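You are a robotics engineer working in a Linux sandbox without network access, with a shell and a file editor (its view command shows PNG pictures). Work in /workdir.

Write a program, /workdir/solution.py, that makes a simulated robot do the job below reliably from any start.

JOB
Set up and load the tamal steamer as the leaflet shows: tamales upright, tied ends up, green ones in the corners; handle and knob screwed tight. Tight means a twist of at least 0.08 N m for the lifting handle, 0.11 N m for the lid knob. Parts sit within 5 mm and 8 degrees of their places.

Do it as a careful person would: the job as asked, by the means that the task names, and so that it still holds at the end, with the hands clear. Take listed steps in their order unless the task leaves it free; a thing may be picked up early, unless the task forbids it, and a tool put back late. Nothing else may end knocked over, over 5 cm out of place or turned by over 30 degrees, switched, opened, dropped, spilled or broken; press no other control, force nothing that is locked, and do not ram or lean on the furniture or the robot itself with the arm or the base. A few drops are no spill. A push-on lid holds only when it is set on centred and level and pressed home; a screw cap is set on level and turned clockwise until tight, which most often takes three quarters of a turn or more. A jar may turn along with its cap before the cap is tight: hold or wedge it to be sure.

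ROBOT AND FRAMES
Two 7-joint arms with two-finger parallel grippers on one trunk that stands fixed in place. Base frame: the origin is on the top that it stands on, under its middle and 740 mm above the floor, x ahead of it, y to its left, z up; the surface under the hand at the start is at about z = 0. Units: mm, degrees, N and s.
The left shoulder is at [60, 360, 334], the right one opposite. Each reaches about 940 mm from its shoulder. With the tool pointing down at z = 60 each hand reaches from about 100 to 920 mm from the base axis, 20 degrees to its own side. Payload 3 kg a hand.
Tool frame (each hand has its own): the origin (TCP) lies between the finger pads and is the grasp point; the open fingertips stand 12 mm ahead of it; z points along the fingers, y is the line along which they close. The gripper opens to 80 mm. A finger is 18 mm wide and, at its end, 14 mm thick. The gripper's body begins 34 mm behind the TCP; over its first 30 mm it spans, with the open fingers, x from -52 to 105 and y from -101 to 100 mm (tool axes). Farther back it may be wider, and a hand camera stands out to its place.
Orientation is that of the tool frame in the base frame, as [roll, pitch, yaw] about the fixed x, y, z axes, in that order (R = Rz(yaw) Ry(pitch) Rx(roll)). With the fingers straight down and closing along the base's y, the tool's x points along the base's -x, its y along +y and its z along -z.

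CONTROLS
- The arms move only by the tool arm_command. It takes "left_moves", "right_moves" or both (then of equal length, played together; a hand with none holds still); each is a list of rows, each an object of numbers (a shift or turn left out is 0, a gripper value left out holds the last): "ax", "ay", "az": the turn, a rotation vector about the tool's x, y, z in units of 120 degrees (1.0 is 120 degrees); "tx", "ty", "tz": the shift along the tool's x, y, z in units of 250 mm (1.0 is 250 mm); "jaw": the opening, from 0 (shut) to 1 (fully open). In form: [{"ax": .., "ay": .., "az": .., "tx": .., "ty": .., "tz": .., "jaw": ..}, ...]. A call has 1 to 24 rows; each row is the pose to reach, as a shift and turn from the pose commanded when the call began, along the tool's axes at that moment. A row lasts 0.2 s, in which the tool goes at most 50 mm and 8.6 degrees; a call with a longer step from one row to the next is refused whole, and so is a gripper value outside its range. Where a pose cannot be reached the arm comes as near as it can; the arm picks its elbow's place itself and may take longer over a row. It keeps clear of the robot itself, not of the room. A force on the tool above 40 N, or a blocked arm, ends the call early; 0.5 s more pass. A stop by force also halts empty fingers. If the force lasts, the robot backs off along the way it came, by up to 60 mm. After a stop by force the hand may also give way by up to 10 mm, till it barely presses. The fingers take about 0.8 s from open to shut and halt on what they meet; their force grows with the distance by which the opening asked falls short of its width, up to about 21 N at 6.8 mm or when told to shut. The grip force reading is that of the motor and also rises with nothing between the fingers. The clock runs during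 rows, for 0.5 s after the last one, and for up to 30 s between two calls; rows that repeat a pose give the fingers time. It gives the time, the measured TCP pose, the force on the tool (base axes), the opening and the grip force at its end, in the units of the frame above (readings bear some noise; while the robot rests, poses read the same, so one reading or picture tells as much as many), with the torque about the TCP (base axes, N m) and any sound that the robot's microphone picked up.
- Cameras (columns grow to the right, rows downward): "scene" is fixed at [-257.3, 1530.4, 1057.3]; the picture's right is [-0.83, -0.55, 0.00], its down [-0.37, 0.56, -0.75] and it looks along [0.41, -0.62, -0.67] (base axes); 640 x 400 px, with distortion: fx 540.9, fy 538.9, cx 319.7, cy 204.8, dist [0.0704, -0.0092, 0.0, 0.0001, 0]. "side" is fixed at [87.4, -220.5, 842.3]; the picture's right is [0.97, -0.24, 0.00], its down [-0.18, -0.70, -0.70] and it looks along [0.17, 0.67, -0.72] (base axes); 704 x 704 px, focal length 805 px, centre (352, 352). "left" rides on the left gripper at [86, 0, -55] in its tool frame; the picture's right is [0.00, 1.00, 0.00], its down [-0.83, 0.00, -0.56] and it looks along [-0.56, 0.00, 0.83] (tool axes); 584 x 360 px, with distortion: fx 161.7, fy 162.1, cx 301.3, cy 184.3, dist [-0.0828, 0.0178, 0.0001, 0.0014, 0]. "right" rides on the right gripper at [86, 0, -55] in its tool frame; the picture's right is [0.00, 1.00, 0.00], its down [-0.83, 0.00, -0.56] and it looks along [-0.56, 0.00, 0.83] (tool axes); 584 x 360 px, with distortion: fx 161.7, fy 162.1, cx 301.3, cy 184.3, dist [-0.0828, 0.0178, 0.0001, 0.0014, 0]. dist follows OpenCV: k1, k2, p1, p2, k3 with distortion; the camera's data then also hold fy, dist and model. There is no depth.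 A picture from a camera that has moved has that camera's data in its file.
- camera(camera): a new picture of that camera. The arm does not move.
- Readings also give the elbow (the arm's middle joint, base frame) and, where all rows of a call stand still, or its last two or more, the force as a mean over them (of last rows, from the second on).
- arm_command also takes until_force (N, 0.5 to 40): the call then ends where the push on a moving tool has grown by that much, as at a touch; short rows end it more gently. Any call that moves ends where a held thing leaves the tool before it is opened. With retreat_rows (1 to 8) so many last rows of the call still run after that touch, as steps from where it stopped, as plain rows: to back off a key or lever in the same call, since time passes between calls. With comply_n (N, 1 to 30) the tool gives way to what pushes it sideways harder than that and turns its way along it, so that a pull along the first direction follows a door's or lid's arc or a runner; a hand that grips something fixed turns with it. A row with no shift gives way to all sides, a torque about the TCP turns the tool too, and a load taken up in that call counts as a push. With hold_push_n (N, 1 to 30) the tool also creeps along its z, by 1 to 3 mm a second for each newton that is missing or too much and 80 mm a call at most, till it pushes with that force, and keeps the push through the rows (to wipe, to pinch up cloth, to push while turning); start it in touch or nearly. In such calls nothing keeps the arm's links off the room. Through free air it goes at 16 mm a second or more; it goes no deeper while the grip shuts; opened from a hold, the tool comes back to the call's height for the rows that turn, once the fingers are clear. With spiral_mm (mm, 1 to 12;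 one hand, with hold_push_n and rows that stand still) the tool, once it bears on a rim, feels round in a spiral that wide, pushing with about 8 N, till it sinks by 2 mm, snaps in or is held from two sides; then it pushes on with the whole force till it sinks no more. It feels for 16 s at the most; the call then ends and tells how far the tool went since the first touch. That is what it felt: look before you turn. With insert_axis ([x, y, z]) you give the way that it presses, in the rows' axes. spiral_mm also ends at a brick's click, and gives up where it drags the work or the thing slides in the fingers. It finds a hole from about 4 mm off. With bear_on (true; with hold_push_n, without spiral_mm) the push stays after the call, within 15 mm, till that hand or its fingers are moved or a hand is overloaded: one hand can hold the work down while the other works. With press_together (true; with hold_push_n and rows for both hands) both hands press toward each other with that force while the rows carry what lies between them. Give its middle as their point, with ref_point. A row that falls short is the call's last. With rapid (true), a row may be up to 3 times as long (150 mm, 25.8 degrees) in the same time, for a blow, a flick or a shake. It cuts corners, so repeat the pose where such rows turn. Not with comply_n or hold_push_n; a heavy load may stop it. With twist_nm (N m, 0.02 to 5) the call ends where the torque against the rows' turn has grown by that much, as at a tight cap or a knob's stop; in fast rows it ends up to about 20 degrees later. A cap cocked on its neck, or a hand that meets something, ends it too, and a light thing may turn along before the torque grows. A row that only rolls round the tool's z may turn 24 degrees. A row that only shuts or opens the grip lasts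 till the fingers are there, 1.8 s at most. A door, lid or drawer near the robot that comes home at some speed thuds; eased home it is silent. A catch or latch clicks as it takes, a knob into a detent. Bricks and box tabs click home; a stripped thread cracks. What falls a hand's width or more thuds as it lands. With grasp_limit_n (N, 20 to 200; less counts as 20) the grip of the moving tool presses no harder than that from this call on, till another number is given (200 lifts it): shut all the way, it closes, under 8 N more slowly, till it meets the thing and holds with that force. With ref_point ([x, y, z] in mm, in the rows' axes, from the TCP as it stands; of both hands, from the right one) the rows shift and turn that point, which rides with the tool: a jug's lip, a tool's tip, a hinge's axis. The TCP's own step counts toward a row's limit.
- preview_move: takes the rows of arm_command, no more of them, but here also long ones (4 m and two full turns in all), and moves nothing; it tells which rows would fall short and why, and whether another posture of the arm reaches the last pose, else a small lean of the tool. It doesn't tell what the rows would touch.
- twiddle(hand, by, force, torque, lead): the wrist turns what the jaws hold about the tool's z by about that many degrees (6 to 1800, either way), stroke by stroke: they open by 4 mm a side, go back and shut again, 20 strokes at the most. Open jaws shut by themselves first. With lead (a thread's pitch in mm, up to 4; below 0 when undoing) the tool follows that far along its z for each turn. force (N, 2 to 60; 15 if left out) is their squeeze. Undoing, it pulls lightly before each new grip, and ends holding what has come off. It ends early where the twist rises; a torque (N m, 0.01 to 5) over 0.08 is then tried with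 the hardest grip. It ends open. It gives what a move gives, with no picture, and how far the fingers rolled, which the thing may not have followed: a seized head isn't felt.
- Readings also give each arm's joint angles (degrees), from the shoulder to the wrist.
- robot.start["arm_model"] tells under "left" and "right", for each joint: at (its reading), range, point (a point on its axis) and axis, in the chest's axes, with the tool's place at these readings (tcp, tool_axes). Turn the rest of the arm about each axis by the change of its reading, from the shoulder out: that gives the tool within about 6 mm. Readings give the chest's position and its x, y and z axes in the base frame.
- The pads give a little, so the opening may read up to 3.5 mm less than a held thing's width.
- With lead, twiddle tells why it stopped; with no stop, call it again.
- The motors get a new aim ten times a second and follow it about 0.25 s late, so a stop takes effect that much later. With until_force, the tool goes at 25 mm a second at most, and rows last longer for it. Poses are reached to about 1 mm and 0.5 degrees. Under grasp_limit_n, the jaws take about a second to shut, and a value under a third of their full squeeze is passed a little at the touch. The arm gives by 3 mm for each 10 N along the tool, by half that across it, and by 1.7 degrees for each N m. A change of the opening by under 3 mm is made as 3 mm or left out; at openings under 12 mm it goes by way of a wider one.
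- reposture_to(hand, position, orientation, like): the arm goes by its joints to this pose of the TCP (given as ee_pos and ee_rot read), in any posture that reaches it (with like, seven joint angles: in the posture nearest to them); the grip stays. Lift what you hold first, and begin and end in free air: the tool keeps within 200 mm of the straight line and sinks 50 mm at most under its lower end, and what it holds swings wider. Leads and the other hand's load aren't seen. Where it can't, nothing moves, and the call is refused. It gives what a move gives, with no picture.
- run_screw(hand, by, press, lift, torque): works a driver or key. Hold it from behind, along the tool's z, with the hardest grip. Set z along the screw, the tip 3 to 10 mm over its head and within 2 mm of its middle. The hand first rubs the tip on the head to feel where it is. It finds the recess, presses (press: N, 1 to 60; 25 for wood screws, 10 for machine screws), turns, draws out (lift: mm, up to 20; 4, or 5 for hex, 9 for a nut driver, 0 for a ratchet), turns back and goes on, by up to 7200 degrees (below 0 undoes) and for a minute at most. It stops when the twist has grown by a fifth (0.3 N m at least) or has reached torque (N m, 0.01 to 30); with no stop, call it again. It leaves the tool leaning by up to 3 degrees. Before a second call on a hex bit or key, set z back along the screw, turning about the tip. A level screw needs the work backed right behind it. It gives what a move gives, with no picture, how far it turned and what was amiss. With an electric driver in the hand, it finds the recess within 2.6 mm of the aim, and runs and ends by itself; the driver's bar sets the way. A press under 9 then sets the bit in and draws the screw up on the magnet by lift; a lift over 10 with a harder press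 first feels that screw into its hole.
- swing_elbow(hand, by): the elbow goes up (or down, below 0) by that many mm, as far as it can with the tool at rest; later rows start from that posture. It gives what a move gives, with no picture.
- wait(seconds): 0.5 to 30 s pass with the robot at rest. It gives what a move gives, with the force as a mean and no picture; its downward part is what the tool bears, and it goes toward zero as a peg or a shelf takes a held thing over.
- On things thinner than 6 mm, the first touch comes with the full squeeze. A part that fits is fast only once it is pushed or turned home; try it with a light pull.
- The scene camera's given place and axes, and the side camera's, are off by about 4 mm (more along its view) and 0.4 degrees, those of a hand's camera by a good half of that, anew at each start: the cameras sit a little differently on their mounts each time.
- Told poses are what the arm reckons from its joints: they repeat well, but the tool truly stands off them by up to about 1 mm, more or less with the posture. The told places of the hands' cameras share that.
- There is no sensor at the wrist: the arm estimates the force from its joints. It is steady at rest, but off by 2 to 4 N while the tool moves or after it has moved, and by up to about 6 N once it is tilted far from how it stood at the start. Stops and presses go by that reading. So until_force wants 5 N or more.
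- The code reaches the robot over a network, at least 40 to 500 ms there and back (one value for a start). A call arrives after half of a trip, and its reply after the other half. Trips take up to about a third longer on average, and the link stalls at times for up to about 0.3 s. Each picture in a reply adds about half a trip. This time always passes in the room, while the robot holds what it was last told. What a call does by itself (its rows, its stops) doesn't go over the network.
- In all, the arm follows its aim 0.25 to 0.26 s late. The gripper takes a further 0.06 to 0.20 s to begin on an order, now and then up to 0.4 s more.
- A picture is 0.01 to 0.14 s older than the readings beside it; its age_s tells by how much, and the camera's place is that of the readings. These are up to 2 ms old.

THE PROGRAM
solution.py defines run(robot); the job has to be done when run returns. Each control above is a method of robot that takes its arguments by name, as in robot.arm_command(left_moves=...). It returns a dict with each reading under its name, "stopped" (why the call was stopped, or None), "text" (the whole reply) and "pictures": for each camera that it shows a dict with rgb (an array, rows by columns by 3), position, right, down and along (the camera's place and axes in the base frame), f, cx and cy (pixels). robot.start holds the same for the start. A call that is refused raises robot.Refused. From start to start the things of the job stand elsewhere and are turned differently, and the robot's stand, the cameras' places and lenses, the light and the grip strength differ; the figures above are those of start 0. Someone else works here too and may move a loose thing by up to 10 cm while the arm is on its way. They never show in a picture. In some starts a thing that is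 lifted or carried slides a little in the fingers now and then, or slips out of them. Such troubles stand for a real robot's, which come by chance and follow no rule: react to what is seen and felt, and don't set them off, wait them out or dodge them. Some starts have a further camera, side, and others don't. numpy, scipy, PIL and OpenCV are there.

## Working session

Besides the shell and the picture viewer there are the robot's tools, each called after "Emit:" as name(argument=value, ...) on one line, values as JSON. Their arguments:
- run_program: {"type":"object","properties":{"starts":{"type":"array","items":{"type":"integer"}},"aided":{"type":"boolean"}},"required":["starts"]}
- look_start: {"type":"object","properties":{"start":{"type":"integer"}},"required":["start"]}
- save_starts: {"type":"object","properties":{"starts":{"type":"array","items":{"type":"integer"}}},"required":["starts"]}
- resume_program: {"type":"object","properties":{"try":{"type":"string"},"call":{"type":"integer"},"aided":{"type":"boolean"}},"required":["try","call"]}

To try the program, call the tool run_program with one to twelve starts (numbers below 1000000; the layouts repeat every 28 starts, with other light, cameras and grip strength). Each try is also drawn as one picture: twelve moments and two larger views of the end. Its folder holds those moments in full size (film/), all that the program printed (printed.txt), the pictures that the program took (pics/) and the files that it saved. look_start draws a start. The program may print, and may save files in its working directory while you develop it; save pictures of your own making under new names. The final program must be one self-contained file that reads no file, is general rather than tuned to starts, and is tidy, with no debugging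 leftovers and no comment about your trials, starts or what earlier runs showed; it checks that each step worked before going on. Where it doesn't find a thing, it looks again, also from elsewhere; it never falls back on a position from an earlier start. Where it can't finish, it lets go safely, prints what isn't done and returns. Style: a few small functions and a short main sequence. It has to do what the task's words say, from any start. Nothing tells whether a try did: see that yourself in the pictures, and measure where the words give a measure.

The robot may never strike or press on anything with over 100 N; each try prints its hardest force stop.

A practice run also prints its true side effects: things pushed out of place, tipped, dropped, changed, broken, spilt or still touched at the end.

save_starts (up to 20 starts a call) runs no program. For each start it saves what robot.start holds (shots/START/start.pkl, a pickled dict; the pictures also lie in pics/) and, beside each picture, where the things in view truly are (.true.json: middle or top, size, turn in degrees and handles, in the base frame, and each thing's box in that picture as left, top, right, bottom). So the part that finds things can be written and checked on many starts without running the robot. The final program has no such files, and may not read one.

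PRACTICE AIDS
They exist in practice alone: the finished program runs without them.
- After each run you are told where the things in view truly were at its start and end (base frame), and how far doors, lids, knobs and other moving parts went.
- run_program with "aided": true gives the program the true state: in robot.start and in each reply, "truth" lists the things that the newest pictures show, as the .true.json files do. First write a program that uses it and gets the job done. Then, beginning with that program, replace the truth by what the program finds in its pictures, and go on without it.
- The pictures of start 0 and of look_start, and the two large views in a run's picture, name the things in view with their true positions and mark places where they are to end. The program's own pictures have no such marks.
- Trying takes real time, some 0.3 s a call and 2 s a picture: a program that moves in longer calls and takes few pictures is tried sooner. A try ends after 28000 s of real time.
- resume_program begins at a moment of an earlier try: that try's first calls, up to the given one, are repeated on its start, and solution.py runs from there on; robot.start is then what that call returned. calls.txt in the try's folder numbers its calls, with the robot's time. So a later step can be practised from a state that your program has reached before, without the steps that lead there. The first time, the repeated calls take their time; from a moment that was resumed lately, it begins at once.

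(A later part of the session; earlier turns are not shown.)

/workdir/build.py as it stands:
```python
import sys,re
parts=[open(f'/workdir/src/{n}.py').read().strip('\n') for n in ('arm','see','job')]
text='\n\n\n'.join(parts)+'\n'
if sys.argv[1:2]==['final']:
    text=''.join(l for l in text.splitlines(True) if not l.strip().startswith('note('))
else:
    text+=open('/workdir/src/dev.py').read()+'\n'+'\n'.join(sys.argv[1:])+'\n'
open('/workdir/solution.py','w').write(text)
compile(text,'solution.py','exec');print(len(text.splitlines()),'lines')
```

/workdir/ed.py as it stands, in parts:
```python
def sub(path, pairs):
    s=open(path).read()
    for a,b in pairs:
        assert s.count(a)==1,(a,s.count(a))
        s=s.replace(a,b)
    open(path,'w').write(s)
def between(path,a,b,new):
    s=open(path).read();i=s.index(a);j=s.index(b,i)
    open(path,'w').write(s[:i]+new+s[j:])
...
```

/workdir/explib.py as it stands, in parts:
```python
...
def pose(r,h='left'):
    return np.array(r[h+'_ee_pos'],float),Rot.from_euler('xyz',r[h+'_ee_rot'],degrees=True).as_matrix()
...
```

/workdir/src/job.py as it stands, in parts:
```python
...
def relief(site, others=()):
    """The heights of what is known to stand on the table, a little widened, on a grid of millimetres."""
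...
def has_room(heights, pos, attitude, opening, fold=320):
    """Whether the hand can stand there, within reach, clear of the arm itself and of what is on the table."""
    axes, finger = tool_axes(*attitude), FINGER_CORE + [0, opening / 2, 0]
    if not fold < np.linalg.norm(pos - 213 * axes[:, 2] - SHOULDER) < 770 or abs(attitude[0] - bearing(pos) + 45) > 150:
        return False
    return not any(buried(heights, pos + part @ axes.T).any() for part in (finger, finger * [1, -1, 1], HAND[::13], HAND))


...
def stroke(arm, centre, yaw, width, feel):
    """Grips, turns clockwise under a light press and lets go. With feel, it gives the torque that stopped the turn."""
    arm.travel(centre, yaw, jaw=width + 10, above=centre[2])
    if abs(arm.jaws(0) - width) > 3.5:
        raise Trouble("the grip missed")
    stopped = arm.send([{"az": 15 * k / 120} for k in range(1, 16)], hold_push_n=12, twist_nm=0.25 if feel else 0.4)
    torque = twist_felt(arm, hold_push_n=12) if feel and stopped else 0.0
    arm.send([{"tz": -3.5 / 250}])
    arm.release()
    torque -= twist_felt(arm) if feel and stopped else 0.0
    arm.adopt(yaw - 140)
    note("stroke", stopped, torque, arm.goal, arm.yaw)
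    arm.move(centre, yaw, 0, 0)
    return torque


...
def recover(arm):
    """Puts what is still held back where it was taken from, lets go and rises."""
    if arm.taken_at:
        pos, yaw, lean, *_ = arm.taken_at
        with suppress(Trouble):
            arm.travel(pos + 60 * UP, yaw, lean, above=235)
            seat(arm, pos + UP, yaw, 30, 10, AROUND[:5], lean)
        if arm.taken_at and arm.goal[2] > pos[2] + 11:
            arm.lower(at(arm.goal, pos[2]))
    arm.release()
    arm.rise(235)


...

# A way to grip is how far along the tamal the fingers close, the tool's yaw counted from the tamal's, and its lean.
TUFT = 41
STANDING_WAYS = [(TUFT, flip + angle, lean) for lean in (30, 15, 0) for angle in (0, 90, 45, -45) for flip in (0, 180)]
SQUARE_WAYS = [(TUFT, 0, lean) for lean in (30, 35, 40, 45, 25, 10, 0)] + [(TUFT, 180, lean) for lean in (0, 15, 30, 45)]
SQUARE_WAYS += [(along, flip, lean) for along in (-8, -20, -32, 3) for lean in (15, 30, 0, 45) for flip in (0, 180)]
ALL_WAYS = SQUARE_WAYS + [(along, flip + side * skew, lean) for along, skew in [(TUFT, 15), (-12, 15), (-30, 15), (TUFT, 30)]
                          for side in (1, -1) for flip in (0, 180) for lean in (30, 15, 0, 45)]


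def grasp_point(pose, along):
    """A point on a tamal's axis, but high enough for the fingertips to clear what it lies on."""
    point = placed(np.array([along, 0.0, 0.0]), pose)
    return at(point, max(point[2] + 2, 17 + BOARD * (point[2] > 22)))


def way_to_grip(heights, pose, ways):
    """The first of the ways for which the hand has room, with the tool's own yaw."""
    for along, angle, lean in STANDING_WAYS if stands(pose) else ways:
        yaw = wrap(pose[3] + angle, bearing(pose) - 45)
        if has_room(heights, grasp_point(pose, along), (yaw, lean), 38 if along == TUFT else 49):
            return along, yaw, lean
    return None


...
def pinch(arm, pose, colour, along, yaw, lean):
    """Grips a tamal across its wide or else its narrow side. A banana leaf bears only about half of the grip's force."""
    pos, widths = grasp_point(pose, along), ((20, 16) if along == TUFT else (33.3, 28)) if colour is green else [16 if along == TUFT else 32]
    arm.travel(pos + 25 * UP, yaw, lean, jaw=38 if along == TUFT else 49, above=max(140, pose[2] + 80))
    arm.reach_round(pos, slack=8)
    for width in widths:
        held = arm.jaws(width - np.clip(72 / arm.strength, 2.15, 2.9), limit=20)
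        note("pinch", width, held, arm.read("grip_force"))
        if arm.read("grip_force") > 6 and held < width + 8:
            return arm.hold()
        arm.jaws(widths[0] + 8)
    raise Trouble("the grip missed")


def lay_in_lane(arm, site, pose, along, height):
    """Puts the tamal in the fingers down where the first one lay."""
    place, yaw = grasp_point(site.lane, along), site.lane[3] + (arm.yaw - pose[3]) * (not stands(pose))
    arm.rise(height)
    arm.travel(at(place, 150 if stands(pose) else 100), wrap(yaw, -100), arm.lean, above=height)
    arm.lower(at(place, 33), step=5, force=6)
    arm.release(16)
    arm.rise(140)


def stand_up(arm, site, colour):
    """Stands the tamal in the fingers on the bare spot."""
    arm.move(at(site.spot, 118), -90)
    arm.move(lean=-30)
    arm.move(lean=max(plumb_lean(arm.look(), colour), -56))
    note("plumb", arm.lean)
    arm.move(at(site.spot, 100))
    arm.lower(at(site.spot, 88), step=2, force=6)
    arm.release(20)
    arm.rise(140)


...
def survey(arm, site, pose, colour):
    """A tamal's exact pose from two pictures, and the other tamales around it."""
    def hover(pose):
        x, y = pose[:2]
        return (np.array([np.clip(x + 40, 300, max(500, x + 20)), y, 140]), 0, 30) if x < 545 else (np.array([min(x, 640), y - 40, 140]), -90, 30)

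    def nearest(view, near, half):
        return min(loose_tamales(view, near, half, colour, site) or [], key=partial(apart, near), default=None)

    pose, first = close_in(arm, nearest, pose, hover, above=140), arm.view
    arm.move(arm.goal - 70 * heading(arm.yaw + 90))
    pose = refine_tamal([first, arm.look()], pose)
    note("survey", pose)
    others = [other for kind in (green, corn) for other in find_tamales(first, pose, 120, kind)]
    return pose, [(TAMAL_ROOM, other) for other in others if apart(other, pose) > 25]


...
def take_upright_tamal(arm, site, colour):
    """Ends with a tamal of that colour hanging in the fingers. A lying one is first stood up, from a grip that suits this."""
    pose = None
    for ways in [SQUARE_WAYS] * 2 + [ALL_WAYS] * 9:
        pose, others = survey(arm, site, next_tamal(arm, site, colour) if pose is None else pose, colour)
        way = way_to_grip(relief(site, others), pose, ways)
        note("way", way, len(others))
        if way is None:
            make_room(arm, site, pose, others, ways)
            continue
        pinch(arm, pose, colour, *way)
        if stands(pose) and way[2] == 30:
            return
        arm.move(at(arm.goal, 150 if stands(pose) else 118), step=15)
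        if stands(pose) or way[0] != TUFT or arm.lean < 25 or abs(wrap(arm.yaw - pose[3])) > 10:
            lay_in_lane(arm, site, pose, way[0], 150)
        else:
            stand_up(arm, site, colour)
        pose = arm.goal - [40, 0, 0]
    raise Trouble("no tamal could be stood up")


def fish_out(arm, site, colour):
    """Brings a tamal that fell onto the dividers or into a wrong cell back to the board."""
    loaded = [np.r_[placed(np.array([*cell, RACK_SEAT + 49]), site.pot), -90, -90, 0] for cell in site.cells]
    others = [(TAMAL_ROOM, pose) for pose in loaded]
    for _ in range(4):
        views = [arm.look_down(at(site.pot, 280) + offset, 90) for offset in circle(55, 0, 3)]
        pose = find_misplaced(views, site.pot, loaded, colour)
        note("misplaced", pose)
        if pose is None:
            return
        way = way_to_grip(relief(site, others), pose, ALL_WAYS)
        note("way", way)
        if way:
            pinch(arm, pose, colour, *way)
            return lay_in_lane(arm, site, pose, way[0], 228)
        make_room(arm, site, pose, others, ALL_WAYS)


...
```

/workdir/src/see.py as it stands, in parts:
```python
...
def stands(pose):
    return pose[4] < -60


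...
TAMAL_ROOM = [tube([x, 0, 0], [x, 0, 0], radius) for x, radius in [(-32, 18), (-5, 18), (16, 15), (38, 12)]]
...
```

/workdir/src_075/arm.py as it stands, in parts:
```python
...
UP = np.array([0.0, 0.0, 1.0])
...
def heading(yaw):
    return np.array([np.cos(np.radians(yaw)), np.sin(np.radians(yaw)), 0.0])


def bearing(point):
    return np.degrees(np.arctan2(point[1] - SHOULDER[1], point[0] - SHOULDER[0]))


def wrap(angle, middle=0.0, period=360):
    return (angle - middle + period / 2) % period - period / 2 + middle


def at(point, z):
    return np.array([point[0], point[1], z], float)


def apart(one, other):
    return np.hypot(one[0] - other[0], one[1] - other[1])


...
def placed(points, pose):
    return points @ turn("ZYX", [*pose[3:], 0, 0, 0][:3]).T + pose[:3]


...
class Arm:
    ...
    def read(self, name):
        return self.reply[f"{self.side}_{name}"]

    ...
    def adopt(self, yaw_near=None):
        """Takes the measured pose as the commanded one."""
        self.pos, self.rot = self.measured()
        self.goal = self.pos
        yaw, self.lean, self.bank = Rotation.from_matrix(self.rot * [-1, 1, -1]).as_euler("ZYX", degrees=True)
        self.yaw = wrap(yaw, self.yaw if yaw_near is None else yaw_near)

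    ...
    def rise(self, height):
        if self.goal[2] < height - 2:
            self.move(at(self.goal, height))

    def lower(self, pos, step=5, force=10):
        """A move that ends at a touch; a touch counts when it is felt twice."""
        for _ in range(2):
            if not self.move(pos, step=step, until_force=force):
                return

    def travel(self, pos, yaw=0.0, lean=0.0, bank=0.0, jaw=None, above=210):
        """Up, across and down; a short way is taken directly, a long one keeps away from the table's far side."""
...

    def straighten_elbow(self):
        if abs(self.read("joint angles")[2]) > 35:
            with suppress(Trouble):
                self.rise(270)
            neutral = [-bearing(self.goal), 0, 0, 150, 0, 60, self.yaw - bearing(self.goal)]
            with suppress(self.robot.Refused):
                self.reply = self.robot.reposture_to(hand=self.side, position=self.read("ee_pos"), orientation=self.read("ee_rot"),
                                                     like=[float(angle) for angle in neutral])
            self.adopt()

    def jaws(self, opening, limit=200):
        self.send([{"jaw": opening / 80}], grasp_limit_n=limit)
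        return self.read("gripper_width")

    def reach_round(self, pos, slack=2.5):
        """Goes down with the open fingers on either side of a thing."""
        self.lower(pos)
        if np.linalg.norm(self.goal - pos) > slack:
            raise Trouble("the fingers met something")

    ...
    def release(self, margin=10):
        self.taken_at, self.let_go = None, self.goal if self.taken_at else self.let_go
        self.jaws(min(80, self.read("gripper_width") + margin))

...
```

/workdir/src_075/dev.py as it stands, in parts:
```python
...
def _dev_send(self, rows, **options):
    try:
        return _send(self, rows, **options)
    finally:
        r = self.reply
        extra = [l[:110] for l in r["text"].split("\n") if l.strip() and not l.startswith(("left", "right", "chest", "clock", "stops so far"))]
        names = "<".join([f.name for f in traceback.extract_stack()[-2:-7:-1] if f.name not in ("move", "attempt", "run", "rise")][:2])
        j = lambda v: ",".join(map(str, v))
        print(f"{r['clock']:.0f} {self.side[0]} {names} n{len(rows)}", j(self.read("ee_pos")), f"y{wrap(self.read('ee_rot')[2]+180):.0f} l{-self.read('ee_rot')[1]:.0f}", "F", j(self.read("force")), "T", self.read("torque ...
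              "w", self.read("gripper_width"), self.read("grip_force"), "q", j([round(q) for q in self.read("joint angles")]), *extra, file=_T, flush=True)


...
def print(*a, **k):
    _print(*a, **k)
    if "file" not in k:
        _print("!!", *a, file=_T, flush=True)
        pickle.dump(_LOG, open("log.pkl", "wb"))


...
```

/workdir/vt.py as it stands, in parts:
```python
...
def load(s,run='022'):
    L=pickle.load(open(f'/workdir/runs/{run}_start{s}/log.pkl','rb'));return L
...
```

```bash
cd /workdir; cat > /tmp/p.py <<'E'
from ed import *
between(A,'    def straighten_elbow(self):','    def jaws(','''    def reposture(self, pos, rot, yaw):
        plain = [-bearing(pos), 0, 0, 150, 0, 60, yaw - bearing(pos)]
        with suppress(self.robot.Refused):
            self.reply = self.robot.reposture_to(hand=self.side, position=pos, orientation=rot, like=[float(angle) for angle in plain])
            self.yaw = yaw
        self.adopt()

    def unfold(self):
        """Takes an arm that is folded up or badly twisted out into the open, by its joints."""
        angles = self.read("joint angles")
        if self.side == "left" and (angles[3] > 172 or abs(angles[2]) > 95):
            self.reposture([400.0, 360.0, 370.0], [180.0, 0.0, 180.0], 0.0)

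    def straighten_elbow(self):
        if abs(self.read("joint angles")[2]) > 35:
            with suppress(Trouble):
                self.rise(270)
            self.reposture(self.read("ee_pos"), self.read("ee_rot"), self.yaw)
            self.unfold()

''')
sub(J,[('''        with suppress(Trouble):
            arm.travel(pos + 60 * UP, yaw, lean, above=235)''','''        with suppress(Trouble):
            arm.unfold()
            arm.travel(pos + 60 * UP, yaw, lean, above=235)'''),
('''    arm.release()
    arm.rise(235)
''','''    arm.release()
    try:
        arm.rise(235)
    finally:
        arm.unfold()
''')])
between(J,'# A way to grip is','def grasp_point','''# A way to grip is how far along the tamal the fingers close, the tool's yaw counted from the tamal's, and its lean.
TUFT = 41
STANDING_WAYS = [(along, flip + angle, lean) for along in (TUFT, 51) for lean in (30, 15, 0, 42)
                 for angle in (0, 90, 45, -45, 22, -22, 68, -68) for flip in (0, 180)]
SQUARE_WAYS = [(TUFT, 0, lean) for lean in (30, 35, 40, 45, 25, 10, 0)] + [(TUFT, 180, lean) for lean in (0, 15, 30, 45)]
SQUARE_WAYS += [(along, flip, lean) for along in (-8, -20, -32, 3) for lean in (15, 30, 0, 45) for flip in (0, 180)]
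ALL_WAYS = SQUARE_WAYS + [(TUFT, flip + skew, lean) for skew in (15, -15, 30, -30) for flip in (0, 180) for lean in (30, 15, 0, 45)]


''')
sub(J,[('38 if along == TUFT else 49):','38 if along >= TUFT else 49):'),
('''    pos, widths = grasp_point(pose, along), ((20, 16) if along == TUFT else (33.3, 28)) if colour is green else [16 if along == TUFT else 32]
    arm.travel(pos + 25 * UP, yaw, lean, jaw=38 if along == TUFT else 49, above=max(140, pose[2] + 80))
    arm.reach_round(pos, slack=8)
''','''    pos, on_tuft = grasp_point(pose, along), along >= TUFT
    widths = ((20, 16) if on_tuft else (32.8, 27.5)) if colour is green else [16 if on_tuft else 32]
    arm.travel(pos + 25 * UP, yaw, lean, jaw=38 if on_tuft else 49, above=max(140, pose[2] + 80))
    arm.reach_round(pos, slack=8 if on_tuft else 4)
'''),
('''        if stands(pose) and way[2] == 30:
            return
''','''        if stands(pose) and way[::2] == (TUFT, 30):
            return
'''),
('''            lay_in_lane(arm, site, pose, way[0], 150)''','''            put_down(arm, site, pose, way[0], 150)'''),
('''return lay_in_lane(arm, site, pose, way[0], 228)''','''return put_down(arm, site, pose, way[0], 228)'''),
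('''    return pose, [(TAMAL_ROOM, other) for other in others if apart(other, pose) > 25]''','''    return pose, [(TAMAL_ROOM, other + [0, 0, 5, 0, 0, 0]) for other in others if apart(other, pose) > 25]''')])
between(J,'def lay_in_lane','def stand_up','''def put_down(arm, site, pose, along, height):
    """Puts the tamal in the fingers where its tuft is easy to take: upright on the bare spot, or lying where the first one lay."""
    heights, beside = relief(site), site.spot + [15, -15, 16]
    for middle, angle in [(site.lane[:3], 0), (site.lane[:3], 20), (site.lane[:3], -20), (beside, -45), (beside, -25), (beside, 0)]:
        result = np.r_[middle, site.lane[3] + angle, 0, 0]
        place = at(site.spot, 85) if stands(pose) else grasp_point(result, along)
        yaw = -90 if stands(pose) else wrap(result[3] + arm.yaw - pose[3], bearing(place) - 45)
        if has_room(heights, place + 5 * UP, (yaw, arm.lean), 60, fold=340) and way_to_grip(heights, result, SQUARE_WAYS[:5]):
            break
    arm.rise(height)
    arm.travel(place + 45 * UP, yaw, arm.lean, above=height)
    arm.lower(place, step=4, force=6)
    arm.release(16)
    arm.rise(140)


''')
sub('src/dev.py',[('l[:110] for l','l[:300 if "its limit" in l else 110] for l')])
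E
PYTHONPATH=. python3 /tmp/p.py; python3 build.py; cat > /tmp/q.py <<'E'
from lg import *
sites=pickle.load(open('sites.pkl','rb'))
print(len(sites), vars(sites[0]).keys())
import collections
C=collections.Counter()
for s in sites:
    if not hasattr(s,'lane'):
        c=s.board; s.lane=np.r_[placed(np.array([66,-102,28.]),c),c[3],0,0]; s.spot=np.array([max(s.lane[0]+115,525),min(s.lane[1]-75,s.leaflet[1]-165),0])
    h=relief(s);beside=s.spot+[15,-15,16]
    for along,rel,lean in ALL_WAYS:
        for k,(middle,angle) in enumerate([(s.lane[:3],0),(s.lane[:3],20),(s.lane[:3],-20),(beside,-45),(beside,-25),(beside,0)]):
            r=np.r_[middle,s.lane[3]+angle,0,0];p=grasp_point(r,along);y=wrap(r[3]+rel,bearing(p)-45)
            if has_room(h,p+5*UP,(y,lean),60,fold=340) and way_to_grip(h,r,SQUARE_WAYS[:5]): break
        else: k=-1
        C[(rel>90,lean,k)]+=1
for k in sorted(C): print(k,C[k],end='; ')
print()
rng=np.random.default_rng(0);R=[]
for i in range(200):
    s=sites[rng.integers(len(sites))];p=np.r_[s.pot[:3]+rng.uniform(110,135)*heading(rng.uniform(-130,-40))+49*UP,-90,-90,0]
    w=way_to_grip(relief(s),p,None);R.append(None if w is None else w[::2])
print(collections.Counter(R))
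E
PYTHONPATH=. python3 /tmp/q.py
```

```text
1699 linesTraceback (most recent call last):
  File "/tmp/q.py", line 1, in <module>
    from lg import *
  File "/workdir/lg.py", line 1, in <module>
    import pickle,glob,numpy as np,cv2,sys
ModuleNotFoundError: No module named 'cv2'
```

```bash
cd /workdir; PYTHONPATH=.:$PYTHONPATH python3 /tmp/q.py
```

```text
23 dict_keys(['pot', 'leaflet', 'stand', 'lid', 'socket', 'dividers', 'aimed', 'row', 'lane', 'spot', 'board'])
(False, 0, 0) 195; (False, 0, 1) 3; (False, 0, 3) 9; (False, 10, 0) 23; (False, 15, 0) 184; (False, 25, 0) 23; (False, 30, 0) 207; (False, 35, 0) 23; (False, 40, 0) 23; (False, 45, 0) 206; (False, 45, 1) 1; (True, 0, 0) 195; (True, 0, 1) 3; (True, 0, 4) 9; (True, 15, -1) 4; (True, 15, 0) 132; (True, 15, 1) 23; (True, 15, 2) 1; (True, 15, 3) 11; (True, 15, 4) 36; (True, 30, -1) 21; (True, 30, 0) 61; (True, 30, 1) 45; (True, 30, 2) 2; (True, 30, 3) 17; (True, 30, 4) 60; (True, 30, 5) 1; (True, 45, -1) 26; (True, 45, 0) 44; (True, 45, 1) 53; (True, 45, 3) 18; (True, 45, 4) 65; (True, 45, 5) 1; 
Counter({(41, 30): 158, (51, 42): 13, (51, 30): 11, (41, 42): 5, (41, 15): 5, None: 4, (41, 0): 3, (51, 15): 1})
```

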